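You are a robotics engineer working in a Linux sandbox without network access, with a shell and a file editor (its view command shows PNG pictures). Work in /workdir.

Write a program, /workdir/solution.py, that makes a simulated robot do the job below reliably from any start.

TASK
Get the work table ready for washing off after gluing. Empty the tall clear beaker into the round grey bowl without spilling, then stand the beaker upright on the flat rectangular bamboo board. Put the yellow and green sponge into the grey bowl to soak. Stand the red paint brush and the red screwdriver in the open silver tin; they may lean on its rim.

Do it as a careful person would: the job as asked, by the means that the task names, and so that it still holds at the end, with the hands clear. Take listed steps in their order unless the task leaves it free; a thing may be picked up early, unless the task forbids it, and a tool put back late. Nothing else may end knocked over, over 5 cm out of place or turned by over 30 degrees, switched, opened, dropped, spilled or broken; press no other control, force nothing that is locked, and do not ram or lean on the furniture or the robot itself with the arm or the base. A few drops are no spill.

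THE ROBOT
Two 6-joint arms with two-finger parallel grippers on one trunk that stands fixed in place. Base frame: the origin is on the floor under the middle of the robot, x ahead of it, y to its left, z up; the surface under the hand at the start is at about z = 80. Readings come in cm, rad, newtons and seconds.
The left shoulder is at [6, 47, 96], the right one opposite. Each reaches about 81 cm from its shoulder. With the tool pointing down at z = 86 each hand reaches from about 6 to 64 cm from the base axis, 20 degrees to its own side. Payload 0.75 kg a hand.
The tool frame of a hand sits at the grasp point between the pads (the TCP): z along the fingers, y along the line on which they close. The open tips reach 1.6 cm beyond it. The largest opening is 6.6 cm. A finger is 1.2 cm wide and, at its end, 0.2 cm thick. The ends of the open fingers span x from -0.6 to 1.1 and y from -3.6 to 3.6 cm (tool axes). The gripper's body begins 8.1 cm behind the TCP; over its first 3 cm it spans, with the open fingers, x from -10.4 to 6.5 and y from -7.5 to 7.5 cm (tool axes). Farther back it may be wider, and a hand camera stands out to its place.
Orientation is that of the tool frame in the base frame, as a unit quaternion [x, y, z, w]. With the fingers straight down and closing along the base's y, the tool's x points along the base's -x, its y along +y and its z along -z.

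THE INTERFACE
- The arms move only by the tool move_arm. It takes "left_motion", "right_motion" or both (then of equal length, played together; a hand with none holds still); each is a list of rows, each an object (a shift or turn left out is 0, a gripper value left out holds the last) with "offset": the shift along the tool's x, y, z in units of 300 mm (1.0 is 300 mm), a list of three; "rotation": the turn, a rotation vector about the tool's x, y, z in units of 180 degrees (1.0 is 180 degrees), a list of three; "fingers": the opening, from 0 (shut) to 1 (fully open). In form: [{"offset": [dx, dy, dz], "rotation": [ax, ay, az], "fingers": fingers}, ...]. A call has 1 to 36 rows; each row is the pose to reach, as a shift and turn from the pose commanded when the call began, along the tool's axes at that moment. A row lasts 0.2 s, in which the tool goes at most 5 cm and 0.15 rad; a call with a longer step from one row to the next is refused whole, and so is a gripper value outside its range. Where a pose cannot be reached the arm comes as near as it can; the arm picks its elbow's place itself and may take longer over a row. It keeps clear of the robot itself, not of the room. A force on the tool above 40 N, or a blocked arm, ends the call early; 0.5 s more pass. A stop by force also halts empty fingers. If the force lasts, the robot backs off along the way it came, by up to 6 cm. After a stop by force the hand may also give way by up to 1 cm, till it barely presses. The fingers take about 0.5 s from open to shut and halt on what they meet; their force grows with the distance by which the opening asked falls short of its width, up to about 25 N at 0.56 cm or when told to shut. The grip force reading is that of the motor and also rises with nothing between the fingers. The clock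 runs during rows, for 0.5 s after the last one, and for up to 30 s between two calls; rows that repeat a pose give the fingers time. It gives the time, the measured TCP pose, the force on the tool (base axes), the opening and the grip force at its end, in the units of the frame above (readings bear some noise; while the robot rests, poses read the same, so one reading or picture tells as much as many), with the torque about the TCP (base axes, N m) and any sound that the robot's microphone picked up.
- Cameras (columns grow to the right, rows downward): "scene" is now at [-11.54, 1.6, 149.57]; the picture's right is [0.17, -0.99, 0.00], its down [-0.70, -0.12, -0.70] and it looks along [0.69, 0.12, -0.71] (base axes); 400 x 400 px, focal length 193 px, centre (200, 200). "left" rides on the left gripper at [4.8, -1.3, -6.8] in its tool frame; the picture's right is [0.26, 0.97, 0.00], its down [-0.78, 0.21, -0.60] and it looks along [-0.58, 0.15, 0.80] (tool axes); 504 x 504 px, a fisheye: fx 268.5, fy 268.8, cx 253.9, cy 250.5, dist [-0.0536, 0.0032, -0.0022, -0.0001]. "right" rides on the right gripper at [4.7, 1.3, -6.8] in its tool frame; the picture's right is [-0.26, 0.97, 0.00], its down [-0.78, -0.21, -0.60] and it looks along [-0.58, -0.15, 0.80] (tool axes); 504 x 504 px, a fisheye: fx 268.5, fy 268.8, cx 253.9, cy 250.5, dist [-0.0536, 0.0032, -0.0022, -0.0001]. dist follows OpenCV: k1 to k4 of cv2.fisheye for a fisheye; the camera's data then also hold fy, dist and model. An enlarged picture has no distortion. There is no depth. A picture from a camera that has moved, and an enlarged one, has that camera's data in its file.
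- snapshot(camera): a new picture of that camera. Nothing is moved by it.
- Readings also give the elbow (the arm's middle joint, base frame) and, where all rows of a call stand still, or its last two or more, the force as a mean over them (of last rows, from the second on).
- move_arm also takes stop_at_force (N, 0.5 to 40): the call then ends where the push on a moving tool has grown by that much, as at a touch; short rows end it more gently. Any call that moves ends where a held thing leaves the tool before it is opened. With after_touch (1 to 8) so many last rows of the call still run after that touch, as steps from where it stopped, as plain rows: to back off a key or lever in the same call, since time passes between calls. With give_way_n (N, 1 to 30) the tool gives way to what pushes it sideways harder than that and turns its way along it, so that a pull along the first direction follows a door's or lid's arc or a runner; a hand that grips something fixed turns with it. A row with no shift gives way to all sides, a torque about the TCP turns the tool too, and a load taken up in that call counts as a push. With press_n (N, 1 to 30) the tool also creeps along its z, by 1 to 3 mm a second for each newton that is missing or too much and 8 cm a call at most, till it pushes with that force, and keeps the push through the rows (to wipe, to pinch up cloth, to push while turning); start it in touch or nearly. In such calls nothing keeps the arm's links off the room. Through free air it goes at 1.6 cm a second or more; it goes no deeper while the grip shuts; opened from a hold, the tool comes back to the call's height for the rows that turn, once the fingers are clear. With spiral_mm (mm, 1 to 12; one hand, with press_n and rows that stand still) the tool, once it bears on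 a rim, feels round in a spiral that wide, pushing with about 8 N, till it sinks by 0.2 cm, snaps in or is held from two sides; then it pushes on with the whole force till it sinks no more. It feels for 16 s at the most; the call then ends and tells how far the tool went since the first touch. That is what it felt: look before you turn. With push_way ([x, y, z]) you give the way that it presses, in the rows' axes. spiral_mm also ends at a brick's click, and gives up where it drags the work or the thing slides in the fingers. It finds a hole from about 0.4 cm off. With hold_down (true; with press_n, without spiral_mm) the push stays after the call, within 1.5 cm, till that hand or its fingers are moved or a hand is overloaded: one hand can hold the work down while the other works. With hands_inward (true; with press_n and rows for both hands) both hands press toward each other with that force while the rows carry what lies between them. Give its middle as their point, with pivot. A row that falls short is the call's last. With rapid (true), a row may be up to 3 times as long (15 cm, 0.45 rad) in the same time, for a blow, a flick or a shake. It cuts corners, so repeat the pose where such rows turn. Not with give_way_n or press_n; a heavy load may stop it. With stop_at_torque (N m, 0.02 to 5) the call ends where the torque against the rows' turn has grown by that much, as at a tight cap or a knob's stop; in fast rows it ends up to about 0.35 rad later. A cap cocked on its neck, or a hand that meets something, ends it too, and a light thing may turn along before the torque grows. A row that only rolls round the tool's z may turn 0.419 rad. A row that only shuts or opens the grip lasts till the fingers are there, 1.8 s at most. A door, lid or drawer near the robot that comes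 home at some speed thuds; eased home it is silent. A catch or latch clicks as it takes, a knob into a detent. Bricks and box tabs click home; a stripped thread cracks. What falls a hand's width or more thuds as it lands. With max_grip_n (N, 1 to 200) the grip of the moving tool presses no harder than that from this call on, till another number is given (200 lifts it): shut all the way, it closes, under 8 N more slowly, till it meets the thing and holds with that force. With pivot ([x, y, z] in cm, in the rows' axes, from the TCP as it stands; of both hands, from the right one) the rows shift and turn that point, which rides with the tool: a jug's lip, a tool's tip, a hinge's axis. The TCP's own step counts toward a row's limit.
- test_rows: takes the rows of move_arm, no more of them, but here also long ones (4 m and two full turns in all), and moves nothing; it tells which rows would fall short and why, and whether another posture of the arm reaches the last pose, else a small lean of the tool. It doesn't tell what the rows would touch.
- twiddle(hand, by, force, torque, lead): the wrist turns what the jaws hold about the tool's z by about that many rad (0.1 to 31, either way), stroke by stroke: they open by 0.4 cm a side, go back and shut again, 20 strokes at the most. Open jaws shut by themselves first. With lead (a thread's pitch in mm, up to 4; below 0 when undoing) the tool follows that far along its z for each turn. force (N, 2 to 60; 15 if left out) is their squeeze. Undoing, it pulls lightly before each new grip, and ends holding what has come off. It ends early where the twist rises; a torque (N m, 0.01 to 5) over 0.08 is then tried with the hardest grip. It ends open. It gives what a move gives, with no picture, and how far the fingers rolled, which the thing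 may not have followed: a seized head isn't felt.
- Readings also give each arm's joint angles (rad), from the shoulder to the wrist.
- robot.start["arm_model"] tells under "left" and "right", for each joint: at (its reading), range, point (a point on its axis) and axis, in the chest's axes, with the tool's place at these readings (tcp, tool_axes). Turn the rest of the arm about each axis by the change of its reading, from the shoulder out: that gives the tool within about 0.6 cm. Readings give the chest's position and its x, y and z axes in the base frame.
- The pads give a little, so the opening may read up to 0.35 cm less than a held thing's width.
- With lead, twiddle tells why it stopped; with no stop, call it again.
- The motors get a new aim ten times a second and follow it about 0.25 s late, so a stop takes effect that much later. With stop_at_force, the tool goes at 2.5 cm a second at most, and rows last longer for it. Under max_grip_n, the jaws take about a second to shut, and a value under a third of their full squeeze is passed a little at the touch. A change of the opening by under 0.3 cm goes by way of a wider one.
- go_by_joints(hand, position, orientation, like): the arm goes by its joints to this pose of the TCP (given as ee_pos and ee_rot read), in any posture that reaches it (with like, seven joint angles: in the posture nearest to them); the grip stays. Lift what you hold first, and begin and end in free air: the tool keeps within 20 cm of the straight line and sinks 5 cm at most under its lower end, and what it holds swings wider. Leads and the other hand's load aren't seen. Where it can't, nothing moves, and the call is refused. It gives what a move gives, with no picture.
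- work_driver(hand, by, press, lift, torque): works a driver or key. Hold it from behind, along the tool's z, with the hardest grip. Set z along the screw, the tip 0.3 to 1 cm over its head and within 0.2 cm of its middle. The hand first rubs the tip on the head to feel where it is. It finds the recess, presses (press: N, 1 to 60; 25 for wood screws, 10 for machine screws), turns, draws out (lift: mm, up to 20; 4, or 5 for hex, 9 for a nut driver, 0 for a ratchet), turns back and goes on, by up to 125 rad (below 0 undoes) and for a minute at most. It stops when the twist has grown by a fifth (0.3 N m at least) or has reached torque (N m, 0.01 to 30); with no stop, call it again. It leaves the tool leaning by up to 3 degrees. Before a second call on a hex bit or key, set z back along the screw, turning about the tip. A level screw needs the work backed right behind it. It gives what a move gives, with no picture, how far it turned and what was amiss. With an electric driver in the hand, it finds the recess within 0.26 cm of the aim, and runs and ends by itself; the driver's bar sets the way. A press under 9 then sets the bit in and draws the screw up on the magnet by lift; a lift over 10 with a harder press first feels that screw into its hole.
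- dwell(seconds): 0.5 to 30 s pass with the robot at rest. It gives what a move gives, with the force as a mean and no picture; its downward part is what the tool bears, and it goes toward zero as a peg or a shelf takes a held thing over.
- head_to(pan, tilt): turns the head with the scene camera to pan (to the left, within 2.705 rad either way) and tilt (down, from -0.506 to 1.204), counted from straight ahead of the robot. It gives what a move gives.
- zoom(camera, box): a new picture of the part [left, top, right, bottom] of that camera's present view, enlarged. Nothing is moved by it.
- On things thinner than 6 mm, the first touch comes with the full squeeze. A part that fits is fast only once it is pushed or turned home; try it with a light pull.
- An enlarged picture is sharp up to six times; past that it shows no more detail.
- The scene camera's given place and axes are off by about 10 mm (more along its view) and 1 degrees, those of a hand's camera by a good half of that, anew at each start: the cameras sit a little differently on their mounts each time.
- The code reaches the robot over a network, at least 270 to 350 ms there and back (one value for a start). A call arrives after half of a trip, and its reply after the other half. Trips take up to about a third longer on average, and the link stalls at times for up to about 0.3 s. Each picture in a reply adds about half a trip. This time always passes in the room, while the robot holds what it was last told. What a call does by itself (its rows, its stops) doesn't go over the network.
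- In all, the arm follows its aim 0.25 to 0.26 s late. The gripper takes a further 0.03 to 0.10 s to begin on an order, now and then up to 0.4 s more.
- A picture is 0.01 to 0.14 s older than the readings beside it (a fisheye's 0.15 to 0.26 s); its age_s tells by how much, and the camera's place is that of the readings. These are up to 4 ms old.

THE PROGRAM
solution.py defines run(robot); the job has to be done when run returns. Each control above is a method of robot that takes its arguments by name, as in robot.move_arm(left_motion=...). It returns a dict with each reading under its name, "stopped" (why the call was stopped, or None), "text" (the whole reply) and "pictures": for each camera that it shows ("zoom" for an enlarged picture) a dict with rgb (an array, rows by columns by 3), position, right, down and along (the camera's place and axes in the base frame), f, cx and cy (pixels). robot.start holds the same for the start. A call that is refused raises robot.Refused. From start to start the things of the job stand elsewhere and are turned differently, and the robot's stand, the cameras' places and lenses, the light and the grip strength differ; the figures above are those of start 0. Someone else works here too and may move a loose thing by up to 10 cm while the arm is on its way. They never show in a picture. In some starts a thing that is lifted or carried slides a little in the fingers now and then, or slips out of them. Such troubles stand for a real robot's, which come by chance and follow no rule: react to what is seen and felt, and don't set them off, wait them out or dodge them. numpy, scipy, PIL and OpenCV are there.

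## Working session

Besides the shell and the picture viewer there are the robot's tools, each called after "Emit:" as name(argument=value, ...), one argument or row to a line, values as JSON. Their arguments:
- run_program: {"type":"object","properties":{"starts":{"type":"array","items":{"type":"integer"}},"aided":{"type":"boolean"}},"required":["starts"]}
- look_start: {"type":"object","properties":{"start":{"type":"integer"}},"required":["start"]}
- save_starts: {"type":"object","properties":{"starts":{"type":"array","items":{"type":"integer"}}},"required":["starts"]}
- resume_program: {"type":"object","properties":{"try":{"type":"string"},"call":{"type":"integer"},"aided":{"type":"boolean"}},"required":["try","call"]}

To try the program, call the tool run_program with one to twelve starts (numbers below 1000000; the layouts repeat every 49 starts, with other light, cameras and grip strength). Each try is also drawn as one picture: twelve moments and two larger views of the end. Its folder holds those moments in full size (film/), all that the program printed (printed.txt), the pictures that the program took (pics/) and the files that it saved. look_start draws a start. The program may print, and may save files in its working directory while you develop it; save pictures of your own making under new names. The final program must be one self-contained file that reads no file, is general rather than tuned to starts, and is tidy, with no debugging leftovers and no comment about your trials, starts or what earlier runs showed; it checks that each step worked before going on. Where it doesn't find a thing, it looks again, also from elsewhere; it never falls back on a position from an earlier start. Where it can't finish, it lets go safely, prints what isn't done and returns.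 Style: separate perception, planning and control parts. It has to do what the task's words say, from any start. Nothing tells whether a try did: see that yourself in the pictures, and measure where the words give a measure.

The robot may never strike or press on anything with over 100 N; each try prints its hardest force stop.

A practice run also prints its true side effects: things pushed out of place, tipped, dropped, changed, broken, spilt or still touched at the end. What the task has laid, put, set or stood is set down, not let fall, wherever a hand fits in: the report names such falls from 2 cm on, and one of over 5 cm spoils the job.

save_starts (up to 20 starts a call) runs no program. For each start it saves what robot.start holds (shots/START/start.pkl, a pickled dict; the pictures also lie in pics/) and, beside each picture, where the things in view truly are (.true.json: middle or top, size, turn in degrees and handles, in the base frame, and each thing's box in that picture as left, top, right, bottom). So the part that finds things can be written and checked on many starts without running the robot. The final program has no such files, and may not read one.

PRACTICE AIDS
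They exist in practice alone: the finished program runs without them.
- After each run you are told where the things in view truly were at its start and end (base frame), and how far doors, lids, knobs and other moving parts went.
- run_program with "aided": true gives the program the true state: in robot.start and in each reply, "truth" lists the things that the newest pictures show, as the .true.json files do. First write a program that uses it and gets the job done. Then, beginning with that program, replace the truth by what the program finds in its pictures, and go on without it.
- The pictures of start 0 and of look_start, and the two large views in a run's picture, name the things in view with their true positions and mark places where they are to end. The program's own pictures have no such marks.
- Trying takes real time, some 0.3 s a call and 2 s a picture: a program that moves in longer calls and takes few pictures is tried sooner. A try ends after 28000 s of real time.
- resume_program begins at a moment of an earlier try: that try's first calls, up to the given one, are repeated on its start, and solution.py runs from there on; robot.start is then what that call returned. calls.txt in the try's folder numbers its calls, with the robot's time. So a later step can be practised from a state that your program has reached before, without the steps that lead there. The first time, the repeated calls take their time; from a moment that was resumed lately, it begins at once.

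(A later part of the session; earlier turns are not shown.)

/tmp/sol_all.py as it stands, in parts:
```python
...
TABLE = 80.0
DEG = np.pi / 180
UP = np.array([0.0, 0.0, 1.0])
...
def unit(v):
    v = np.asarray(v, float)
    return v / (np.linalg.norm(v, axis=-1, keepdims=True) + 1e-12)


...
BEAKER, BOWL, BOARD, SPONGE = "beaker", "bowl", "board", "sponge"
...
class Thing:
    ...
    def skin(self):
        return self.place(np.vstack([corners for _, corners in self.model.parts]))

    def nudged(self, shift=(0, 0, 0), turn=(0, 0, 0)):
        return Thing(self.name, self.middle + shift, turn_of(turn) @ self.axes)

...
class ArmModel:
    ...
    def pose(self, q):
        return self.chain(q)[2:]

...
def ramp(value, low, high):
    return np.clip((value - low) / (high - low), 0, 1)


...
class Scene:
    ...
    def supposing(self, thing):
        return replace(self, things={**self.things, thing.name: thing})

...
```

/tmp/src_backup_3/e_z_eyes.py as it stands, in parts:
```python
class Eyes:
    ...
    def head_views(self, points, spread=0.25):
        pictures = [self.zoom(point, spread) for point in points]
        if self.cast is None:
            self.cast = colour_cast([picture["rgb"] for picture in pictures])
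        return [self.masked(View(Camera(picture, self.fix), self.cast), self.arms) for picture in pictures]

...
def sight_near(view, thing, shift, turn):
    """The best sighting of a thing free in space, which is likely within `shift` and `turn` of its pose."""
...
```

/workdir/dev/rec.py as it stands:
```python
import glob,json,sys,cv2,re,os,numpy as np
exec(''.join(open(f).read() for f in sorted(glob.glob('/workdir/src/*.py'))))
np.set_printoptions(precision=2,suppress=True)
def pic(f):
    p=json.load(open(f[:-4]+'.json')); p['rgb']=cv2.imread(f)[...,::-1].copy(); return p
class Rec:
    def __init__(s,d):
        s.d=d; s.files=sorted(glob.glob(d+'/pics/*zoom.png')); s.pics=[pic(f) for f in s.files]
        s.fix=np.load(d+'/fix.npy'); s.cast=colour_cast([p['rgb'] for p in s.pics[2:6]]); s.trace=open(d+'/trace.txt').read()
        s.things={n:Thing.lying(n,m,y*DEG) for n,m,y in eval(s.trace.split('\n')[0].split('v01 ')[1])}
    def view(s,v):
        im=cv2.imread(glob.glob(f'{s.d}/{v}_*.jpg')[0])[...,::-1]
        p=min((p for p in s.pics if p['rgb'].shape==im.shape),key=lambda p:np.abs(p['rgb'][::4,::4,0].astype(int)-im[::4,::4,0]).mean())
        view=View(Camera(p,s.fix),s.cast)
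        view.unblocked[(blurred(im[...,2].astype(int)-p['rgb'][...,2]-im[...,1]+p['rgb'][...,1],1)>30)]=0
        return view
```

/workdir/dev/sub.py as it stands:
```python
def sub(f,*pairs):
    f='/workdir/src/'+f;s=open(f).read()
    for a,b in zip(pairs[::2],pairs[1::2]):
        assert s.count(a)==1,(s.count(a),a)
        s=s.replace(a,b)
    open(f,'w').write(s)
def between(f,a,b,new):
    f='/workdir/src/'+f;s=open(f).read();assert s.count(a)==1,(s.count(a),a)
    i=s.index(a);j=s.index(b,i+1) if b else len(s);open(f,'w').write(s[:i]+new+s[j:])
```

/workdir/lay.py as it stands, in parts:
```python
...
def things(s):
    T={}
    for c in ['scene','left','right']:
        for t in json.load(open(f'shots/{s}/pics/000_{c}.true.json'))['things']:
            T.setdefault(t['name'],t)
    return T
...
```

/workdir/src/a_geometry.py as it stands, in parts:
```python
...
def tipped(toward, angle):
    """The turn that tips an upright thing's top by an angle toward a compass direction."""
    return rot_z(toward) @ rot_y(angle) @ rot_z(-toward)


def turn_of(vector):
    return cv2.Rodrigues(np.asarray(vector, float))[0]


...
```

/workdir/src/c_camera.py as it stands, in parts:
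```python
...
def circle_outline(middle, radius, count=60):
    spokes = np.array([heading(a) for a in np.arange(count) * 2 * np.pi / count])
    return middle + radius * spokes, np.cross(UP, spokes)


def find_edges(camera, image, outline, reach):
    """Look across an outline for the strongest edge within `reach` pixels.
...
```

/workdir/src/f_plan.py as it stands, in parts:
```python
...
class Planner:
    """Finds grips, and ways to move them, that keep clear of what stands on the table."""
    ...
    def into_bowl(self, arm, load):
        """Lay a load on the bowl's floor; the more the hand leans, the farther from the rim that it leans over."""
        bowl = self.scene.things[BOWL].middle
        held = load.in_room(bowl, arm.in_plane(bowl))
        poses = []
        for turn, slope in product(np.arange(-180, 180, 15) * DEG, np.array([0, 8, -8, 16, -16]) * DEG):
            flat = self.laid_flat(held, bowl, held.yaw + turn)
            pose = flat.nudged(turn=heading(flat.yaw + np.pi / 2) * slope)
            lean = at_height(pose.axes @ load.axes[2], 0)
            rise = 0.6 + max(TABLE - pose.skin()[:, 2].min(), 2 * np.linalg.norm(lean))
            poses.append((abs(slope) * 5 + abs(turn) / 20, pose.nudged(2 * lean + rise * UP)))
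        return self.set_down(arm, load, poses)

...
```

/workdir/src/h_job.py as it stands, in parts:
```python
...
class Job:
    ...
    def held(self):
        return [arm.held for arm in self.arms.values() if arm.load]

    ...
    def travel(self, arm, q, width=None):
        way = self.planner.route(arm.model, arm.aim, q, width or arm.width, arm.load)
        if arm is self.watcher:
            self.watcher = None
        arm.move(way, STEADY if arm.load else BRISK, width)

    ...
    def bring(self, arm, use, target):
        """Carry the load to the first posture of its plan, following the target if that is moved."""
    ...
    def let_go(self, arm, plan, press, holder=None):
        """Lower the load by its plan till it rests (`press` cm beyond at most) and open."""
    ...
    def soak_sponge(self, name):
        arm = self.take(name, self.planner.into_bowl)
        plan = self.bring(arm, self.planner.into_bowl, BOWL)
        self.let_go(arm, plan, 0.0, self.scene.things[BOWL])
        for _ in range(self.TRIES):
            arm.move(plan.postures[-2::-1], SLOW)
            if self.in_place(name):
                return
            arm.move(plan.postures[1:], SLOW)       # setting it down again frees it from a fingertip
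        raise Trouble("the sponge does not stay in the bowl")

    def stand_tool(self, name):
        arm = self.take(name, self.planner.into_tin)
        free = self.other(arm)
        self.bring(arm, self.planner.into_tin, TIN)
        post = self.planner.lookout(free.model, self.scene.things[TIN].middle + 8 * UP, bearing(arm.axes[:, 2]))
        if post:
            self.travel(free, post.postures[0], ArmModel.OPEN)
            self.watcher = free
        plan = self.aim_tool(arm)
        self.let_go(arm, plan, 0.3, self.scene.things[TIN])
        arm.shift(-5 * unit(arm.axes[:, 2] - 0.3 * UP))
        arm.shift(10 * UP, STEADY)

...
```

```bash
cd /workdir; cat src/c_camera.py src/e_scene.py src/e_z_eyes.py; cat dev/bowl_touch.py dev/t40.py dev/t22.py build.sh
```

```text
# ======================================================================================
# Perception: cameras
# ======================================================================================

class Camera:
    """A picture with its camera; `fix` is a correction (shift, turn) in the camera's own axes."""

    def __init__(self, picture, fix=None):
        self.picture = picture
        self.rgb = picture["rgb"]
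        self.eye = np.array(picture["position"], float)
        axes = np.column_stack([picture["right"], picture["down"], picture["along"]])
        self.axes = turn_of(vector_of(axes))
        if fix is not None:
            self.eye = self.eye + self.axes @ fix[:3]
            self.axes = self.axes @ turn_of(fix[3:])
        self.focal = np.array([picture["f"], picture.get("fy", picture["f"])])
        self.centre = np.array([picture["cx"], picture["cy"]]) - 0.5
        self.fisheye = picture.get("dist")

    def project(self, points):
        local = (np.asarray(points, float) - self.eye) @ self.axes
        if self.fisheye is None:
            return local[..., :2] / np.maximum(local[..., 2:], 1e-3) * self.focal + self.centre
        radius = np.linalg.norm(local[..., :2], axis=-1, keepdims=True) + 1e-9
        angle = np.arctan2(radius, local[..., 2:])
        bent = angle * np.polyval([*self.fisheye[::-1], 1.0], angle ** 2)
        return local[..., :2] / radius * bent * self.focal + self.centre

    def shows(self, pixels, margin=0.0):
        last = np.array(self.rgb.shape[1::-1]) - 1
        return ((pixels >= margin) & (pixels <= last - margin)).all(-1)

    def across(self, points, tangents):
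        """Pixels of an outline, and its directions along and across in the picture."""
        pixels = self.project(points)
        along = unit(self.project(points + 0.01 * tangents) - pixels)
        return pixels, along, along[:, ::-1] * [1, -1]


def sample(image, pixels):
    pixels = np.asarray(pixels, np.float32)
    if pixels.ndim == 2:
        return sample(image, pixels[None])[0]
    return cv2.remap(image, pixels[..., 0], pixels[..., 1], cv2.INTER_LINEAR)


def blurred(image, sigma):
    return cv2.GaussianBlur(np.asarray(image, np.float32), (0, 0), sigma)


def ramp(value, low, high):
    return np.clip((value - low) / (high - low), 0, 1)


def paint(canvas, pixels, value):
    hull = cv2.convexHull(np.round(np.clip(pixels, -4000, 4000) * 16).astype(np.int32))
    cv2.fillConvexPoly(canvas, hull, value, cv2.LINE_8, 4)


def line_outline(*ends, count=12):
    """Points and tangents along straight edges, each given by its two ends."""
    steps = np.linspace(0.08, 0.92, count)[:, None]
    ends = np.array(ends, float)
    return (np.vstack([a + (b - a) * steps for a, b in ends]),
            np.repeat(unit(ends[:, 1] - ends[:, 0]), count, axis=0))


def circle_outline(middle, radius, count=60):
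    spokes = np.array([heading(a) for a in np.arange(count) * 2 * np.pi / count])
    return middle + radius * spokes, np.cross(UP, spokes)


def find_edges(camera, image, outline, reach):
    """Look across an outline for the strongest edge within `reach` pixels.

    In a one-channel image only rising edges count. Gives pixels, normals and strengths.
    """
    pixels, along, normal = camera.across(*outline)
    steps = np.arange(-reach - 1, reach + 1.01, 0.5)
    lines = pixels[:, None] + steps[None, :, None] * normal[:, None]
    profile = sum(sample(image, lines + k * along[:, None]) for k in (-3, -1, 1, 3)) / 4
    slope = profile[:, 2:] - profile[:, :-2]
    if slope.ndim == 3:
        slope = np.linalg.norm(slope, axis=2)
    steps = steps[1:-1]
    best = np.argmax((slope * np.exp(-0.5 * (steps / reach) ** 2))[:, 1:-1], axis=1) + 1
    before, peak, after = (slope[np.arange(len(best)), best + k] for k in (-1, 0, 1))
    bend = np.minimum(before - 2 * peak + after, -1e-9)
    shift = steps[best] + 0.5 * np.clip(0.5 * (before - after) / bend, -1, 1)
    return pixels + shift[:, None] * normal, normal, peak * camera.shows(pixels, reach + 4)


def mount_outline(side):
    """Edges of the robot's own deck and shoulder plate, dark to bright across each."""
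    plate, deck, cable_box = 84.43, 83.3, 88.96
    corners = [(16.24, 42.79, plate), (10.21, 36.76, plate), (1.79, 36.76, plate),
               (-2.95, 41.5, plate), (-11, 41.5, plate)]
    points, tangents = line_outline(*zip(corners[1:], corners),
                                    ((17.855, 44, deck), (17.855, 28, deck)),
                                    ((-11, 42.88, cable_box), (-2, 42.88, cable_box)))
    return (points, tangents) if side == "left" else (points * [1, -1, 1], tangents * [-1, 1, -1])


def calibrate_head(pictures):
    """The head camera's mounting error, from a picture of each of the robot's shoulder plates."""
    spread = np.array([1, 1, 2, 0.02, 0.02, 0.02])
    views = [(picture, mount_outline(side)) for side, picture in pictures.items()]

    def best_shift(picture, outline):
        down, right = np.gradient(blurred(np.log(picture["rgb"].mean(2) + 10), 2))
        pixels, _, normal = Camera(picture).across(*outline)
        tries = pixels + np.array(list(product(range(-80, 81, 2), repeat=2)))[:, None]
        rise = sample(right, tries) * normal[:, 0] + sample(down, tries) * normal[:, 1]
        return tries[np.clip(rise, -0.005, 0.025).mean(1).argmax()]

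    def rough_misfit(fix):
        return np.concatenate([(Camera(picture, fix).project(outline[0]) - pixels).mean(0) / 2
                               for (picture, outline), pixels in zip(views, shifted)] + [fix / spread])

    def misfit(fix):
        gaps = [((Camera(picture, fix).project(outline[0]) - pixels) * normal).sum(1)[strength > 1]
                for (picture, outline), (pixels, normal, strength) in zip(views, edges)]
        return np.concatenate(gaps + [0.2 * fix / spread])

    shifted = [best_shift(*view) for view in views]
    fix = least_squares(rough_misfit, np.zeros(6), x_scale=spread).x
    for reach in (8, 4, 2):
        edges = [find_edges(Camera(picture, fix), blurred(picture["rgb"].mean(2), 0.8), outline, reach)
                 for picture, outline in views]
        fix = least_squares(misfit, fix, x_scale=spread, loss="cauchy", f_scale=reach / 4).x
    if np.sum(np.abs(misfit(fix)) < 0.6) < 80:
        raise Trouble("the head camera does not show the robot's shoulder plates clearly")
    return fix


def calibrate_hand(pictures, tcp, axes):
    """A hand camera's mounting error, and the pixels its open fingers cover.

    The fingers are what stays dark grey in pictures from several places; the last one is from the given pose.
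    """
    images = np.array([blurred(picture["rgb"] / np.percentile(picture["rgb"], 95), 0.7) for picture in pictures])
    green = images[..., 1] - images[..., ::2].max(-1)
    light = (images.max(-1) + 3 * np.maximum(green - 0.02, 0)).max(0)
    dark = ramp(light, 0.7, 0.3).astype(np.float32)
    camera, half, reach = Camera(pictures[-1]), 16, 55
    tips, seen = [], []
    for side in (-1, 1):
        wedge = tcp + (np.array([[0.6, 3.3, 1.6], [-0.6, 3.3, 1.6], [1.3, 4.0, -0.5]]) * [1, side, 1]) @ axes.T
        pixels = camera.project(wedge)
        template = np.zeros((2 * half + 1,) * 2, np.float32)
        paint(template, 2 * (pixels - pixels[0]) + half, 1)
        patch = cv2.getRectSubPix(dark, (2 * (half + reach) + 1,) * 2, pixels[0].tolist())
        patch = ramp(patch, min(float(np.percentile(patch, 65)), 0.7), 0.95)
        misfit, _, best, _ = cv2.minMaxLoc(cv2.matchTemplate(patch, template, cv2.TM_SQDIFF))
        if misfit > 0.05 * template.size:
            return None
        tips.append(wedge[0])
        seen.append(pixels[0] + best - reach)
    spread = np.array([0.5, 0.5, 0.8, 0.01, 0.01, 0.01])
    fit = least_squares(lambda fix: np.append(Camera(pictures[-1], fix).project(tips) - seen, fix / spread),
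                        np.zeros(6), x_scale=spread)
    return (fit.x, cv2.dilate(dark, np.ones((5, 5), np.uint8)) > 0.6) if fit.cost < 14 else None


class Things(dict):
    def __missing__(self, name):
        raise Trouble(f"the {name} is out of sight")


@dataclass
class Scene:
    """What is known of the table: the things of the job, and where it is bare or cluttered."""
    things: Things = field(default_factory=Things)
    missed: dict = field(default_factory=dict)      # where things were when they were lost from sight
    doubted: list = field(default_factory=list)     # what was lost from sight but had not moved, once for each time
    stowed: set = field(default_factory=set)        # what has been put in or on its holder
    faint: set = field(default_factory=set)         # what a hand's camera made out, but not the head's
    bare: np.ndarray = None
    clutter: np.ndarray = None

    CORNER = np.array([15.0, -75.0])
    CELLS = np.dstack([*np.mgrid[15:91, -75:76], np.full((76, 151), TABLE)])
    CLUTTER_HEIGHT = 4.0

    def cell(self, points):
        index = np.clip(np.round(points[..., :2] - self.CORNER).astype(int), 0, np.array(self.bare.shape) - 1)
        return index[..., 0], index[..., 1]

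    def floor(self, points):
        return TABLE + self.CLUTTER_HEIGHT * self.clutter[self.cell(points)]

    def bare_spots(self):
        return self.CELLS[::3, ::3][self.bare[::3, ::3]]

    def clear_of_others(self, thing):
        return all(other.distance(thing.skin()).min() > 2 for other in self.things.values() if other.name != thing.name)

    def has_room_for(self, thing):
        return self.bare[self.cell(thing.skin())].all() and self.clear_of_others(thing)

    def contents(self, holder):
        return [self.things[name] for name in sorted(self.stowed) if HOLDER[name] == holder]

    def stow(self, thing):
        self.things[thing.name] = thing
        self.stowed.add(thing.name)

    def over_holder(self, thing):
        holder = self.things.get(HOLDER[thing.name])
        return holder is not None and np.linalg.norm((thing.middle - holder.middle)[:2]) < holder.half[1] + 1

    def supposing(self, thing):
        return replace(self, things={**self.things, thing.name: thing})

    def without(self, things):
        names = [thing.name for thing in things]
        return replace(self, things={name: thing for name, thing in self.things.items() if name not in names})

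    def map_table(self, views):
        bare, clutter = np.zeros((2, *self.CELLS.shape[:2]), bool)
        for view in views:
            view.leave_out(self.things.values())
            pixels = view.camera.project(self.CELLS)
            seen, table = sample(view.counted, pixels) > 0, sample(view.colours["table"], pixels) > 0.5
            bare |= seen & table
            clutter |= seen & ~table
        block = np.ones((3, 3), np.uint8)
        self.bare = cv2.erode(cv2.morphologyEx(bare.view(np.uint8), cv2.MORPH_CLOSE, block), block) > 0
        self.clutter = cv2.dilate(cv2.morphologyEx((clutter & ~bare).view(np.uint8), cv2.MORPH_OPEN, block), block) > 0

    def update(self, views, held, by_hand=False):
        """Find what lies on the table in these views. Gives the names of what has moved or gone."""
        changed = set()
        for name in MODELS:
            old = self.things.get(name)
            if name in self.stowed | {thing.name for thing in held} or (old and (by_hand or name in self.faint)):
                continue
            for view in views:
                view.leave_out([thing for thing in self.things.values() if thing.name != name] + list(held))
            new = self.follow(old, views) if old else self.find(name, views, 0.7 * by_hand)
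            if new is old:
                continue
            changed.add(name)
            if new is None:
                self.missed[name] = self.things.pop(name)
                continue
            self.things[name] = new
            (self.faint.add if by_hand else self.faint.discard)(name)
            if name in self.missed and new.apart_from(self.missed[name]) < 1:
                self.doubted.append(name)
            old = old or self.missed.pop(name, new)
            for rider in self.contents(name):
                self.things[rider.name] = rider.nudged(new.middle - old.middle)
        return changed

    def find(self, name, views, least_seen):
        """The pose of a thing that the views show clearly, or well enough where it was missed; else None."""
        if not views or (name == BEAKER and BOWL not in self.things):       # the bowl can pass for water
            return None
        found = best_of(view.search(name) for view in views)
        if found.sure and found.seen > least_seen:
            return found.thing
        if name in self.missed:
            back = best_of(view.refine(self.missed[name], 3) for view in views)
            if back.match > 0.45 and back.seen > 0.5 and back.thing.apart_from(self.missed[name]) < 2:
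                return back.thing
        return None

    def follow(self, old, views):
        """A thing's pose now: the old one unless the views show that it is elsewhere, or gone (None)."""
        found = best_of(view.search(old.name) for view in views)
        there = max((view.compare(old) for view in views), key=lambda sighting: sighting.seen)
        plain = found.sure and found.seen > 0.6
        gone = there.seen > 0.45 and there.match < (old.model.least_match - 0.15) * 0.6 ** self.doubted.count(old.name)
        doubtful = not found.sure or (there.sure and found.seen < there.seen - 0.15)
        elsewhere = (not doubtful and np.linalg.norm(found.thing.middle - old.middle) < 14
                     and found.thing.apart_from(old) > (0.5 if plain else 1.5) and found.score > there.score + 0.08
                     and (found.match > there.match + 0.08 or there.seen < 0.2))
        if not gone and not elsewhere:
            return old
        return found.thing if plain else None


class Eyes:
    """Takes the pictures, and turns them into views in which the robot's own arms are masked."""
    TILES = [(49.0, y, TABLE) for y in (45, 15, -15, -45)]

    def __init__(self, robot, arms):
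        self.robot = robot
        self.arms = arms
        self.wide = self.fix = self.cast = None
        self.first_pose = {arm.side: (arm.tcp, arm.axes) for arm in arms}
        self.hand_pictures = {arm.side: [robot.start["pictures"][arm.side]] for arm in arms}

    def snapshot(self, camera):
        return self.robot.snapshot(camera=camera)["pictures"][camera]

    def turn_head(self, pan):
        self.robot.head_to(pan=pan, tilt=1.0)
        self.wide = Camera(self.snapshot("scene"))
        self.fix = calibrate_head({arm.side: self.zoom((2, 40 * arm.model.mirror, 83), 0.33) for arm in self.arms})

    def enlarge(self, camera, whole, pixel, half):
        u, v = np.clip(pixel, half, np.array(whole["rgb"].shape[1::-1]) - half).astype(int).tolist()
        return self.robot.zoom(camera=camera, box=[u - half, v - half, u + half, v + half])["pictures"]["zoom"]

    def zoom(self, point, spread):
        return self.enlarge("scene", self.wide.picture, self.wide.project(point), int(spread * self.wide.focal[0]))

    @staticmethod
    def masked(view, arms):
        for arm in arms:
            middles, radii = arm.model.balls(arm.q, arm.width)
            view.block(middles, 1.25 * radii + 0.7)
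        return view

    def head_views(self, points, spread=0.25):
        pictures = [self.zoom(point, spread) for point in points]
        if self.cast is None:
            self.cast = colour_cast([picture["rgb"] for picture in pictures])
        return [self.masked(View(Camera(picture, self.fix), self.cast), self.arms) for picture in pictures]

    def hand_view(self, arm):
        """The view between a hand's fully open fingers, true to their tips; None if these aren't made out."""
        picture = self.snapshot(arm.side)
        self.hand_pictures[arm.side].append(picture)
        found = calibrate_hand(self.hand_pictures[arm.side], arm.tcp, arm.axes)
        if found is None:
            return None
        view = View(Camera(picture, found[0]), colour_cast([picture["rgb"]]))
        view.unblocked[found[1]] = 0
        return view

    def side_views(self, arm, point, landmark):
        """A hand camera's enlarged view of a point near a known thing."""
        mount = self.hand_pictures[arm.side][0]
        tcp, axes = self.first_pose[arm.side]
        pixel = Camera(mount).project(tcp + axes @ arm.axes.T @ (point - arm.tcp))
        return self.trued(arm, self.enlarge(arm.side, mount, pixel, 115), [landmark])

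    def wide_views(self, arm, landmarks):
        """All that a hand's camera sees of the table."""
        return self.trued(arm, self.snapshot(arm.side), landmarks)

    def trued(self, arm, picture, landmarks):
        """The view in a hand camera's picture, turned true by known things; no view if none of them is seen."""
        view = self.masked(View(Camera(picture), colour_cast([picture["rgb"]])), [arm])

        def score(change):
            view.camera = Camera(picture, np.array([0, 0, *change]))
            return sum(view.compare(landmark).score for landmark in landmarks)

        start = max((np.array([0, x, y, 0]) * DEG for x, y in product(np.arange(-9, 10, 1.5), repeat=2)), key=score)
        if score(start + climb(lambda change: score(start + change), [0.8, DEG, DEG, 3 * DEG], 5)) < 0.6:
            return []
        return [self.masked(view, [other for other in self.arms if other is not arm])]


def sight_near(view, thing, shift, turn):
    """The best sighting of a thing free in space, which is likely within `shift` and `turn` of its pose."""
    spread = np.concatenate([shift, turn])

    def moved(change):
        return thing.nudged(thing.axes @ change[:3], thing.axes @ change[3:])

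    def score(change):
        return view.compare(moved(change)).score - 0.004 * np.log1p((change / spread) ** 2).sum()

    return view.compare(moved(climb(score, spread, 5)))


def compare_in(views, thing):
    """One sighting from several views, each counting as far as it shows the thing."""
    sightings = [view.compare(thing) for view in views]
    seen = sum(sighting.seen for sighting in sightings)
    return Sighting(thing, sum(s.match * s.seen for s in sightings) / (seen + 1e-6), seen / len(views))


def sight_held(views, load, tcp, axes):
    """Where a held tool is: the hand is not quite where it reads, and the tool may have slid or swung."""
    spread = np.array([0.9, 0.9, 0.5, 3 * DEG, 6 * DEG, 4 * DEG])
    limit = spread * [3.5, 3.5, 3.5, 3, 7, 3]

    def moved(change):
        change = np.clip(change, -limit, limit)
        turn = turn_of(change[3:])
        return Thing(load.name, turn @ load.middle + change[:3], turn @ load.axes).in_room(tcp, axes)

    def score(change):
        return compare_in(views, moved(change)).score - 0.008 * np.log1p((change / spread) ** 2).sum()

    starts = [max((np.array([slide, aside, 0, 0, swing * DEG, 0])
                   for slide, swing in product((-1.2, 0, 1.2), range(-36, 37, 6))), key=score)
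              for aside in (-1.5, -0.5, 0.5, 1.5)]
    ends = [start + climb(lambda change: score(start + change), spread, 4) for start in starts]
    return compare_in(views, moved(max(ends, key=score)))


def sight_in_tin(views, name, tin):
    """The best sighting of a tool that stands on the tin's floor and leans out through its opening."""
    def standing(toward, back, aside, out, spin):
        foot = at_height(tin.middle + rot_z(toward) @ np.clip([-back, aside, 0], -3.2, 3.2), TABLE + 0.5)
        way = unit(at_height(tin.middle + heading(toward) * np.clip(out, 0, 3), tin.top) - foot)
        axes = rot_z(bearing(way)) @ rot_y(np.pi / 2 + np.arccos(way[2])) @ rot_x(spin)
        return compare_in(views, Thing(name, foot + way * MODELS[name].size[0] / 2, axes))

    def refined(start):
        return standing(*start + climb(lambda change: standing(*start + change).score, [0.15, 0.8, 0.8, 0.5, 0.4], 3))

    starts = map(np.array, product(np.arange(0, 360, 15) * DEG, (-1, 1, 3), (0,), (1.2, 2.5), (0, np.pi / 2)))
    starts = sorted(starts, key=lambda start: -standing(*start).score)[:4]
    return best_of(map(refined, starts))


def share_of_bowl(view, bowl):
    """How much of the bowl's middle shows the sponge's colours."""
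    middle = np.zeros_like(view.unblocked)
    paint(middle, view.camera.project(bowl.place(drum(-0.5, 2, -0.5, 2))), 1)
    middle &= view.unblocked
    return (view.colours["sodden"] * middle).sum() / (np.count_nonzero(middle) + 1)


def paling_by(view, beaker, board):
    """How much paler the board is seen through the empty beaker, if that stands there, than beside it."""
    top, through = np.zeros((2, *view.unblocked.shape), np.uint8)
    paint(top, view.camera.project(board.place(slab(19, 13, 0.95, 0.95, 0.1))), 1)
    paint(through, view.camera.project(beaker.skin()), 1)
    top &= view.unblocked
    tints = [view.colours["tint"][(top > 0) & (through == inside)] for inside in (1, 0)]
    return 1 - np.median(tints[0]) / np.median(tints[1]) if min(map(len, tints)) > 100 else 0.0

_pa = Job.put_away
Job.put_away = lambda s, n, h: n in (BEAKER, SPONGE) and _pa(s, n, h)
Job.look_over = lambda s: None
def _bt(r, s, reply, *a):
    _say("   BOWL", _true(BOWL), 'tcp', s.tcp.round(2), 'z', s.axes[:, 2].round(2), 'y', s.axes[:, 1].round(2), s.load and ('held', s.held.middle.round(1), round(s.held.yaw / DEG)))
_wrap(Arm, "arrived", _bt)
_J = []
_wrap(Job, "run", None, _J.append)
def _shot(*a):
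    if _W[0] == SPONGE: _draw(_J[0].eyes.head_views([_J[0].scene.things[BOWL].middle + 3 * UP], 0.12)[0], [], "rel")
_wrap(Arm, "open", _shot, _shot)
from rec import *
ims=[]
f=lambda s:np.array(list(map(float,s.replace(',',' ').split())))
for d in sorted(glob.glob('../runs/055_*')):
    r=Rec(d); L=r.trace.split('\n')
    for i,l in enumerate(L):
        if l.startswith('   held sponge'):
            v=re.search(r' (v\d+)',L[i-1])[1]; m=re.search(r'\[(.*?)\] \(\[(.*?)\]',l); yaw=int(re.search(r'(-?\d+)\)$',L[i-2])[1])
            if 'stayed' in L[i-1]: continue
            h=Thing(SPONGE,f(m[1]),rot_z(yaw*DEG)); V=r.view(v); V.leave_out()
            s=sight_near(V,h,[0.8,0.8,0.25],np.array([3,8,4])*DEG)
            print(d[8:],v,'true-read',f(m[2])-h.middle,'seen-read',s.thing.middle-h.middle,'%.2f->%.2f %.2f'%(V.compare(h).match,s.match,s.seen),vector_of(h.axes.T@s.thing.axes)/DEG)
            im=V.camera.rgb[...,::-1].copy(); im[...,0][V.unblocked==0]|=64
            for c,p in h.model.parts: cv2.polylines(im,[cv2.convexHull(np.round(V.camera.project(s.thing.place(p))*16).astype(np.int32))],True,(255,255,0),1,cv2.LINE_AA,4)
            ims.append(cv2.resize(im[20:220,100:300],None,fx=2,fy=2))
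cv2.imwrite('../pics/a.png',np.hstack(ims))
from t5 import *
from multiprocessing import Pool
def one(s):
    try: T=true_things(things(s))
    except KeyError as e: return f'{s} no truth'
    S=scene_of(T);P=Planner(S,arms);old=S.things[BEAKER];S.bare|=(old.distance(S.CELLS)<=5)&~S.clutter;S.things[BEAKER]=Thing.lying(BEAKER,T[BOARD].middle,on=81.9)
    n,use,out=SPONGE,P.into_bowl,'';t0=time.process_time()
    p=P.fetch(S.things[n],use)
    while p and (p.hauls or not use(p.arm,p.load)) and len(out)<4:
        if p.hauls: S.things[n]=S.things[n].nudged(at_height(p.goal[0]-p.arm.pose(p.postures[-2])[0],0));out+='H'
        else: r=P.onto_table(p.arm,p.load,use);S.things[n]=p.load.in_room(*r.goal);out+='R'
        p=P.fetch(S.things[n],use)
    if not p or p.hauls or not use(p.arm,p.load): return f'{s} FAIL {out}'
    u=use(p.arm,p.load);m,r=u.arm.balls(u.postures[-1],6.6);gap=(T[BOWL].distance(m)-r).min();sp_=p.load.in_room(*u.goal)
    return (f'{s} {T[BOWL].middle[:2]} {out} {lean(p)} > {lean(u)} gap {gap:.1f} z {sp_.middle[2]:.1f} q5 {u.postures[-1][5]:.1f} {time.process_time()-t0:.0f}s') if gap<1.3 or p.cost>4 or len(sys.argv)>1 else f'{s}:{gap:.1f}'
if __name__=='__main__':
    r=Pool(2).map(one,list(map(int,sys.argv[1:])) or range(49),1)
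    print('\n'.join(x for x in r if len(x)>7)); print(' '.join(x for x in r if len(x)<=7))
#!/bin/sh
cd /workdir; cat src/*.py > solution.py; [ "$1" = final ] || cat dev/trace.py $1 >> solution.py; python3 -m py_compile solution.py && wc -l solution.py
```

```bash
cd /workdir/dev; python3 t40.py; cat trace.py; cat ../tr2.sh; for d in ../runs/055_*; do echo $d; grep -n "BOWL" $d/printed.txt | tail -12 | cut -c1-170; done 2>/dev/null | head -50
```

```text
055_start3002 v17 true-read [ 0.11  0.5  -0.12] seen-read [1.17 0.91 0.01] 0.33->0.48 0.36 [-0.38 14.7  -0.7 ]
055_start3008 v16 true-read [-0.03  0.18  0.2 ] seen-read [ 0.23  0.51 -0.26] 0.80->0.86 0.71 [ 0.52  0.   -0.8 ]
055_start3012 v16 true-read [-0.29  0.06 -0.48] seen-read [-1.08 -0.01  0.01] 0.46->0.54 0.70 [ 3.34 -2.8   2.45]
055_start3013 v17 true-read [0.13 0.7  0.21] seen-read [0.26 0.76 0.1 ] 0.59->0.85 0.68 [-1.05 -4.9   1.25]


# ---------------- development trace (not part of the final program) ----------------
import sys as _sys, time as _time
np.set_printoptions(precision=2, suppress=True, linewidth=200)
_L = open("trace.txt", "w")
def _say(*a): print(*a, file=_L, flush=True)
_N = [0]; _T = {}; _W = [None]
_TN={BEAKER:'tall plastic beaker',BOWL:'grey water bowl',BOARD:'bamboo panel',SPONGE:'sponge',BRUSH:'paint brush',TIN:'brush tin',DRIVER:'red screwdriver'}
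def _true(n):
    t=_T.get(_TN[n]); return t and (t['centre'],t.get('yaw'),t.get('tilt'),t.get('foot_top_z'))
def _tiperr(th):
    t=_T.get(_TN[th.name])
    if not t or th.name not in (BRUSH, DRIVER): return ''
    d=rot_z(t['yaw']*DEG)@rot_y(min(t['tilt'],180-t['tilt'])*DEG)[:,0]
    return 'err mid %s tip %s'%((th.middle-t['centre']).round(1),(th.place([th.half[0],0,0])-t['centre']-d*th.half[0]).round(1))
def _draw(view, things, tag):
    im = view.camera.rgb[..., ::-1].copy(); im[..., 0][view.unblocked == 0] |= 64
    for t in things:
        for c, p in t.model.parts:
            cv2.polylines(im, [cv2.convexHull(np.round(np.clip(view.camera.project(t.place(p)), -4000, 4000) * 16).astype(np.int32))], True, (255, 255, 0), 1, cv2.LINE_AA, 4)
    _N[0] += 1; cv2.imwrite("v%02d_%s.jpg" % (_N[0], tag), im); return "v%02d" % _N[0]
def _wrap(owner, name, after, before=None):
    get = owner.get if isinstance(owner, dict) else lambda n: getattr(owner, n)
    old = get(name)
    def new(*a, **k):
        if before: before(*a, **k)
        r = old(*a, **k)
        if after: after(r, *a, **k)
        return r
    owner.__setitem__(name, new) if isinstance(owner, dict) else setattr(owner, name, new)
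def _stack():
    f, out = _sys._getframe(2), []
    while f and f.f_code.co_name != "attempt":
        if f.f_code.co_name not in ("new", "play", "<lambda>", "check"): out.append(f.f_code.co_name)
        f = f.f_back
    return "<".join(out[:3])
def _chk(s, r, *a):
    s.read(r); p, R = s.aimed
    _T.update({t['name']: t for t in r.get('truth') or []})
    extra = [l for l in r['text'].split('\n') if not l.startswith(('left_', 'right_', 'chest', 'head', 'clock', 'left joints', 'right joints'))]
    _say("  m", s.side[0], r['clock'], _stack(), p.round(1), 'err', (s.tcp - p).round(2), 'F', np.round(r[s.side + '_wrist_force']), 'w', s.width, r[s.side + '_grasp_force'], 'sp %.1f' % s.model.span(s.tcp, s.axes), 'STOP ' + r['stopped'][:60] if r['stopped'] else '', [e for e in extra if not e.startswith('stop')] or '', _W[0] and _true(_W[0]) or '')
_wrap(Arm, "arrived", None, _chk)
def _upd(r, s, views, held=(), by_hand=0):
    if not views: return _say("no views")
    _say("look", _stack(), [_draw(v, list(s.things.values()) + list(held), "look") for v in views][0], [(n, s.things[n].middle.round(1).tolist(), round(s.things[n].yaw / DEG)) if n in s.things else (n, None) for n in r] or '')
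    for t in held: _T and _say("   held", t.name, t.middle, _true(t.name))
_wrap(Scene, "update", _upd)
def _sight(tag):
    def f(r, view, *a): _say(tag, [_draw(v, [r.thing], tag) for v in (view if isinstance(view, list) else [view])], r.thing.name, 'match %.2f seen %.2f' % (r.match, r.seen), r.thing.middle.round(1), 'tilt %.0f' % (np.arccos(r.thing.axes[2, 2] if tag == 'near' else -r.thing.axes[2, 0]) / DEG), ('tip shift', r.thing.place([7,0,0]) - a[0].in_room(*a[1:]).place([7,0,0])) if tag == 'held' else '', _tiperr(r.thing))
    return f
for _n, _t in (("sight_near", "near"), ("sight_held", "held"), ("sight_in_tin", "tin")): _wrap(globals(), _n, _sight(_t))
for _n in ("share_of_bowl", "paling_by"): _wrap(globals(), _n, lambda r, *a, n=_n: _say(n, round(float(r), 2)))
_wrap(globals(), "calibrate_head", lambda r, *a: np.save("fix.npy", r))
_wrap(globals(), "calibrate_hand", lambda r, *a: r is None and _say("no hand calibration"))
_wrap(Arm, "touch_down", lambda r, s, d: _say("touch", s.tcp[2], s.load and round(s.held.skin()[:, 2].min(), 2)))
_wrap(Job, "pick_up", None, lambda s, t, p: _W.__setitem__(0, t.name) or _say("PICK", t.name, p.arm.side, 'cost %.1f' % p.cost, 'lean', (np.arcsin(p.arm.pose(p.postures[-1])[1][2, :2]) / DEG).round()))
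_wrap(Trouble, "__init__", lambda r, s, m: _say("TROUBLE", m))
class _Spy:
    def __init__(s, r): s._r = r
    def __getattr__(s, n):
        v = getattr(s._r, n)
        if n not in ("zoom", "snapshot"): return v
        def call(**k):
            r = v(**k); _T.update({t['name']: t for t in r.get('truth') or []}); return r
        return call
_run = run
def run(robot):
    import resource; resource.setrlimit(resource.RLIMIT_CPU, (400, 400))
    _run(_Spy(robot)); _say("cpu", round(_time.process_time()))
_wrap(Job, "haul", None, lambda s, t, p: _W.__setitem__(0, t.name) or _say("HAUL", p.arm.side, 'cost %.1f' % p.cost, t.middle, p.goal[0] - p.arm.pose(p.postures[-2])[0]))
_f = Scene.follow
def _follow(s, old, views):
    t = max((v.compare(old) for v in views), key=lambda s: s.seen)
    if t.seen > 0.45 and t.match < old.model.least_match - 0.08: _say("weak", old.name, "v%02d" % (_N[0] + 1), "%.2f %.2f" % (t.match, t.seen))
    return _f(s, old, views)
Scene.follow = _follow
import pickle as _pk, gzip as _gz
_wrap(View, "__init__", lambda r, s, camera, cast: setattr(s, "cast", cast))
def _dump(tag, views, **k):
    k = {n: (v.name, v.middle, v.axes) if isinstance(v, Thing) else v for n, v in k.items()}
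    _pk.dump(dict(k, truth=dict(_T), views=[(v.camera.__dict__, v.cast, v.unblocked, v.counted) for v in views]), _gz.open("d%02d_%s.pkz" % (_N[0], tag), "wb", 1))
_wrap(globals(), "sight_held", lambda r, views, load, tcp, axes: _dump("held", views, load=load, tcp=tcp, axes=axes))
_wrap(globals(), "sight_in_tin", lambda r, views, name, tin: _dump("tin", views, name=name, tin=tin))
def _found(r, s, name, views, ls):
    if r is not None and (len(views) == 1 or name in s.missed): _say("found", name, "%.2f %.2f" % max((t.match, t.seen) for t in [best_of(v.compare(r) for v in views)]))
_wrap(Scene, "find", _found)
#!/bin/sh
# only the unusual, plus match figures
for d in "$@"; do echo "== $d $(tail -1 $d/printed.txt | cut -c1-40) | $(grep '^tin\|^held\|^share\|^paling\|^near' $d/trace.txt | sed 's/^\(.\).*match 0\([0-9.]*\) seen 0*\([0-9.]*\).*/\1\2\/\3/; s/share_of_bowl 0*/b/; s/paling_by 0/p/' | tr '\n' ' ') $(tail -1 $d/trace.txt | cut -c1-9)"
grep -v '^   held\|^look .* v[0-9]* $\|get_ready\|^tin\|^held\|^share\|^paling\|^near\|^PICK\|^touch\|^cpu\|^HAUL\|survey<haul' $d/trace.txt | awk '!/^  m / || /STOP/' | sed 's/  */ /g; s/look look<//' | cut -c1-190 | head -12; done
../runs/055_start3002
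../runs/055_start3008
../runs/055_start3012
../runs/055_start3013
```

```bash
cd /workdir; ls runs/055_start3013 runs/054_start3013 | head -80 | tr '\n' ' '; echo; grep -n "BOWL\|let_go\|open" runs/055_start3013/trace.txt | tail -28 | cut -c1-200 | sed 's/  */ /g'; time python3 dev/t22.py
```

```text
runs/054_start3013: calls.txt d26_held.pkz d31_tin.pkz d37_held.pkz d41_tin.pkz d44_tin.pkz film film.png fix.npy pics printed.txt solution.py trace.txt v01_look.jpg v02_look.jpg v03_look.jpg v04_look.jpg v05_look.jpg v06_look.jpg v07_look.jpg v08_look.jpg v09_look.jpg v10_look.jpg v11_look.jpg v12_look.jpg v13_look.jpg v14_look.jpg v15_near.jpg v16_near.jpg v17_look.jpg v18_look.jpg v19_look.jpg v20_look.jpg v21_look.jpg v22_look.jpg v23_look.jpg v24_look.jpg v25_held.jpg v26_held.jpg v27_look.jpg v28_look.jpg v29_look.jpg v30_tin.jpg v31_tin.jpg v32_look.jpg v33_look.jpg v34_look.jpg v35_look.jpg v36_held.jpg v37_held.jpg v38_look.jpg v39_look.jpg v40_look.jpg v41_tin.jpg v42_look.jpg v43_tin.jpg v44_tin.jpg v45_look.jpg v46_look.jpg  runs/055_start3013: calls.txt film film.png fix.npy pics printed.txt solution.py trace.txt v01_look.jpg v02_look.jpg v03_look.jpg v04_look.jpg v05_look.jpg v06_look.jpg v07_look.jpg v08_look.jpg v09_look.jpg v10_look.jpg 
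79: BOWL ([55.0, 25.0, 83.0], -90.0, 0, [80.0, 86.0]) tcp [49.96 9.53 86.9 ] z [ 0.3 -0.29 -0.91] y [ 0.03 0.95 -0.3 ] None
82: BOWL ([55.0, 25.0, 83.0], -90.0, 0, [80.0, 86.0]) tcp [49.93 8.97 87.1 ] z [ 0.28 -0.31 -0.91] y [ 0.1 0.95 -0.3 ] None
85: BOWL ([55.0, 25.0, 83.0], -90.0, 0, [80.0, 86.0]) tcp [49.79 9.19 84.51] z [ 0.28 -0.31 -0.91] y [ 0.09 0.95 -0.29] None
87: BOWL ([55.0, 25.0, 83.0], -90.0, 0, [80.0, 86.0]) tcp [49.63 7.75 84.71] z [ 0.27 -0.32 -0.91] y [ 0.11 0.95 -0.3 ] None
89: BOWL ([55.0, 25.0, 83.0], -90.0, 0, [80.0, 86.0]) tcp [49.56 6.49 83.82] z [ 0.28 -0.04 -0.96] y [ 0.12 0.99 -0. ] None
91: BOWL ([55.0, 25.0, 83.0], -90.0, 0, [80.0, 86.0]) tcp [49.35 6.59 82.53] z [ 0.28 -0.04 -0.96] y [ 0.12 0.99 -0. ] None
93: BOWL ([55.0, 25.0, 83.0], -90.0, 0, [80.0, 86.0]) tcp [49.31 6.61 82.36] z [ 0.28 -0.04 -0.96] y [ 0.12 0.99 -0. ] None
95: BOWL ([55.0, 25.0, 83.0], -90.0, 0, [80.0, 86.0]) tcp [49.3 6.61 82.34] z [ 0.28 -0.04 -0.96] y [ 0.12 0.99 -0. ] None
97: BOWL ([55.0, 25.0, 83.0], -90.0, 0, [80.0, 86.0]) tcp [49.43 6.35 87.16] z [ 0.29 -0.04 -0.96] y [ 0.12 0.99 -0.01] ('held', array([49.4, 6.3, 86.2]), -7)
99: BOWL ([55.0, 25.0, 83.0], -90.0, 0, [80.0, 86.0]) tcp [49.14 9.2 94.09] z [ 0.32 -0.02 -0.95] y [ 0.04 1. -0.01] ('held', array([49.2, 9.2, 93.1]), -2)
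101: BOWL ([55.0, 25.0, 83.0], -90.0, 0, [80.0, 86.0]) tcp [55.66 24.81 95.05] z [ 0.29 -0.13 -0.95] y [ 0.41 0.91 -0. ] ('held', array([55.7, 24.8, 94.1]), -24)
104: m l 127.1 move<shift<let_go [55.6 24.8 88.8] err [-0.03 0.11 -0.05] F [ 4. -2. 6.] w 5.34 3.5 sp 49.6 ([55.7, 25.6, 88.0], None, None, None)
105: BOWL ([55.0, 25.0, 83.0], -90.0, 0, [80.0, 86.0]) tcp [55.61 24.86 88.73] z [ 0.28 -0.13 -0.95] y [ 0.4 0.92 -0.01] ('held', array([55.6, 24.9, 87.8]), -24)
106: m l 128.9 move<shift<let_go [55.6 24.8 86.3] err [ 0.02 0.11 -0.05] F [ 3. -2. 6.] w 5.34 3.8 sp 49.1 ([55.8, 25.6, 85.5], None, None, None)
107: BOWL ([55.0, 25.0, 83.0], -90.0, 0, [80.0, 86.0]) tcp [55.66 24.86 86.23] z [ 0.28 -0.13 -0.95] y [ 0.4 0.92 -0. ] ('held', array([55.7, 24.9, 85.3]), -24)
108: m l 130.3 move<shift<let_go [55.6 24.8 85. ] err [ 0.03 0.11 -0.08] F [ 3. -1. 5.] w 5.34 3.7 sp 48.9 ([55.8, 25.7, 84.2], None, None, None)
109: BOWL ([55.0, 25.0, 83.0], -90.0, 0, [80.0, 86.0]) tcp [55.67 24.86 84.95] z [ 0.28 -0.13 -0.95] y [ 0.4 0.91 -0. ] ('held', array([55.7, 24.9, 84. ]), -24)
110:look look<stayed<let_go v18 
113: BOWL ([55.0, 25.0, 83.0], -90.0, 0, [80.0, 86.0]) tcp [55.68 24.84 84.63] z [ 0.28 -0.13 -0.95] y [ 0.4 0.91 -0. ] ('held', array([55.7, 24.8, 83.7]), -24)
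115: BOWL ([55.0, 25.0, 83.0], -90.0, 0, [80.0, 86.0]) tcp [55.7 24.86 84.36] z [ 0.28 -0.13 -0.95] y [ 0.4 0.91 -0. ] ('held', array([55.7, 24.9, 83.4]), -24)
117: BOWL ([55.0, 25.0, 83.0], -90.0, 0, [80.0, 86.0]) tcp [55.69 24.85 84.1 ] z [ 0.28 -0.13 -0.95] y [ 0.4 0.91 -0. ] ('held', array([55.7, 24.8, 83.1]), -24)
119: BOWL ([55.0, 25.0, 83.0], -90.0, 0, [80.0, 86.0]) tcp [55.71 24.83 83.83] z [ 0.28 -0.13 -0.95] y [ 0.4 0.91 -0. ] ('held', array([55.7, 24.8, 82.9]), -24)
121: m l 137.5 open<let_go<soak_sponge [55.6 24.8 83.8] err [-0.01 0.05 -0.14] F [ 6. -3. 6.] w 6.16 0.4 sp 48.7 ([55.8, 25.6, 82.9], None, None, None)
122: BOWL ([55.0, 25.0, 83.0], -90.0, 0, [80.0, 86.0]) tcp [55.63 24.8 83.69] z [ 0.28 -0.13 -0.95] y [ 0.41 0.91 -0.01] None
123: m l 139.1 open<let_go<soak_sponge [55.6 24.8 83.8] err [-0.05 0.03 -0.2 ] F [ 4. -2. 6.] w 6.56 0.1 sp 48.6 ([55.8, 25.5, 82.0], None, None, None)
124: BOWL ([55.0, 25.2, 83.0], -90.0, 0, [80.0, 86.0]) tcp [55.59 24.78 83.63] z [ 0.28 -0.13 -0.95] y [ 0.41 0.91 -0. ] None
126: BOWL ([55.1, 25.3, 83.0], -90.0, 0, [80.0, 86.0]) tcp [55.79 24.72 95.2 ] z [ 0.29 -0.14 -0.95] y [ 0.41 0.91 -0.01] None
132: BOWL ([55.1, 25.3, 83.0], -90.0, 0, [80.0, 86.0]) tcp [ 23.93 35.85 114.02] z [-0.01 -0. -1. ] y [ 0.52 0.85 -0.01] None
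9 [55. 20.]  l(24,0)5.2 s56.0 > l(24,0)1.1 s55.0 gap 1.1 z 83.0 q5 -1.8 5s
11 [55. 20.]  l(30,0)4.8 s55.0 > l(30,0)1.8 s54.3 gap 0.8 z 83.2 q5 -1.6 7s
13 [60. 25.]  l(30,0)4.7 s55.2 > l(22,0)1.6 s55.0 gap 1.2 z 82.9 q5 -2.1 5s
23 [60. 20.]  l(24,0)4.7 s55.6 > l(24,0)1.2 s55.0 gap 1.1 z 83.0 q5 -2.4 7s
34 [60. 10.] HH l(-30,0)6.0 s52.2 > l(-30,0)2.4 s56.0 gap 0.7 z 83.2 q5 -0.0 53s
44 [60. 20.]  l(-24,0)4.0 s55.8 > l(-24,0)1.3 s55.0 gap 1.0 z 83.0 q5 0.0 8s
0:1.5 1:1.5 2:1.5 3:1.5 4:1.5 5:1.5 6:1.5 7:1.5 8:1.5 10:1.5 12:1.5 14:1.5 15:1.5 16:1.5 17:1.5 18:1.5 19:1.5 20:1.5 21:1.5 22:1.5 24:1.5 25:1.5 26:1.5 27:1.5 28:1.5 29:1.6 30:1.5 31:1.5 32:1.5 33:1.5 35:1.5 36:1.6 37:1.5 38:1.6 39:1.5 40:1.5 41:1.5 42:1.5 43:1.5 45:1.5 46:1.4 47:1.5 48:1.5
real	1m44.331s
user	3m19.291s
sys	0m0.351s
```

```bash
cd /workdir/dev; cp -r ../src /tmp/src_backup_4; python3 - <<'EOF'
from sub import *
sub('f_plan.py','''"""Lay a load on the bowl's floor; the more the hand leans, the farther from the rim that it leans over."""''',
'''"""Lay a load on the water in the bowl; the more the hand leans, the farther from the rim that it leans over."""''',
'''rise = 0.6 + max(TABLE - pose.skin()[:, 2].min(), 2 * np.linalg.norm(lean))''',
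'''rise = max(TABLE + 0.6 - pose.skin()[:, 2].min(), 1.3 + 1.2 * np.linalg.norm(lean))''')
sub('h_job.py','''        plan = self.bring(arm, self.planner.into_bowl, BOWL)
        self.let_go(arm, plan, 0.0, self.scene.things[BOWL])
''','''        plan = self.aim_sponge(arm)
        self.let_go(arm, plan, 0.0, self.scene.things[BOWL])
''','''    def stand_tool(self, name):
''','''    def aim_sponge(self, arm):
        """Bring the sponge over the bowl, which has little room for the fingers, and true the hand by sight."""
        plan = self.bring(arm, self.planner.into_bowl, BOWL)
        error = sideways_error(self.eyes.head_views([arm.held.middle], 0.18)[0], arm.held)
        as_read = self.scene.supposing(self.scene.things[BOWL].nudged(-error))
        plan = Planner(as_read, self.planner.arms).into_bowl(arm.model, arm.load) or plan
        self.travel(arm, plan.postures[0])
        return plan

    def stand_tool(self, name):
''')
sub('e_z_eyes.py','''def compare_in(views, thing):
''','''def sideways_error(view, thing):
    """How far a thing is seen to be beside its pose, level and across the line of sight."""
    seen = sight_near(view, thing, [0.8, 0.8, 0.25], np.array([3, 8, 4]) * DEG)
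    across = unit(np.cross(UP, thing.middle - view.camera.eye))
    error = np.clip((seen.thing.middle - thing.middle) @ across, -1.2, 1.2)
    return error * across * ramp(seen.match, 0.2, 0.7) * (seen.seen > 0.25)


def compare_in(views, thing):
''')
EOF
grep -n "tipped\b\|circle_outline" ../src/*.py; python3 -m pyflakes --version 2>&1; cat rec.py; grep -n "^tin" ../runs/054_start301[12]/trace.txt
```

```text
../src/a_geometry.py:66:def tipped(toward, angle):
../src/c_camera.py:71:def circle_outline(middle, radius, count=60):
../src/h_job.py:270:            raise Trouble("the beaker was not tipped far enough to run empty")
python3.13: No module named pyflakes
import glob,json,sys,cv2,re,os,numpy as np
exec(''.join(open(f).read() for f in sorted(glob.glob('/workdir/src/*.py'))))
np.set_printoptions(precision=2,suppress=True)
def pic(f):
    p=json.load(open(f[:-4]+'.json')); p['rgb']=cv2.imread(f)[...,::-1].copy(); return p
class Rec:
    def __init__(s,d):
        s.d=d; s.files=sorted(glob.glob(d+'/pics/*zoom.png')); s.pics=[pic(f) for f in s.files]
        s.fix=np.load(d+'/fix.npy'); s.cast=colour_cast([p['rgb'] for p in s.pics[2:6]]); s.trace=open(d+'/trace.txt').read()
        s.things={n:Thing.lying(n,m,y*DEG) for n,m,y in eval(s.trace.split('\n')[0].split('v01 ')[1])}
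    def view(s,v):
        im=cv2.imread(glob.glob(f'{s.d}/{v}_*.jpg')[0])[...,::-1]
        p=min((p for p in s.pics if p['rgb'].shape==im.shape),key=lambda p:np.abs(p['rgb'][::4,::4,0].astype(int)-im[::4,::4,0]).mean())
        view=View(Camera(p,s.fix),s.cast)
        view.unblocked[(blurred(im[...,2].astype(int)-p['rgb'][...,2]-im[...,1]+p['rgb'][...,1],1)>30)]=0
        return view
../runs/054_start3011/trace.txt:113:tin ['v29', 'v30'] paint brush match 0.86 seen 0.56 [ 54.5 -17.3  87.6] tilt 31  
../runs/054_start3011/trace.txt:158:tin ['v40', 'v41'] screwdriver match 0.46 seen 0.46 [ 50.6 -17.7  87.1] tilt 11  
../runs/054_start3011/trace.txt:161:tin ['v43'] paint brush match 0.73 seen 0.47 [ 54.9 -16.5  88.3] tilt 19  
../runs/054_start3012/trace.txt:114:tin ['v29', 'v30'] paint brush match 0.86 seen 0.54 [ 59.9 -13.   87.3] tilt 34  
../runs/054_start3012/trace.txt:158:tin ['v40', 'v41'] screwdriver match 0.54 seen 0.49 [ 55.7 -14.   87.1] tilt 12  
../runs/054_start3012/trace.txt:161:tin ['v43', 'v44'] paint brush match 0.58 seen 0.50 [ 59.1 -11.8  88.3] tilt 20  
```

```bash
cd /workdir; python3 mont.py 4 400 runs/054_start3011/v40_tin.jpg runs/054_start3011/v41_tin.jpg runs/054_start3012/v40_tin.jpg runs/054_start3012/v41_tin.jpg; cd dev; python3 - <<'EOF'
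from sub import *
between('a_geometry.py','def tipped(','def turn_of(','')
between('c_camera.py','def circle_outline(','def find_edges(','')
EOF
cat sub.py; sed -n 60,70p ../src/a_geometry.py
```

```text
def sub(f,*pairs):
    f='/workdir/src/'+f;s=open(f).read()
    for a,b in zip(pairs[::2],pairs[1::2]):
        assert s.count(a)==1,(s.count(a),a)
        s=s.replace(a,b)
    open(f,'w').write(s)
def between(f,a,b,new):
    f='/workdir/src/'+f;s=open(f).read();assert s.count(a)==1,(s.count(a),a)
    i=s.index(a);j=s.index(b,i+1) if b else len(s);open(f,'w').write(s[:i]+new+s[j:])

def rot_z(a):
    c, s = np.cos(a), np.sin(a)
    return np.array([[c, -s, 0], [s, c, 0], [0, 0, 1]])


def turn_of(vector):
    return cv2.Rodrigues(np.asarray(vector, float))[0]


def vector_of(turn):
```

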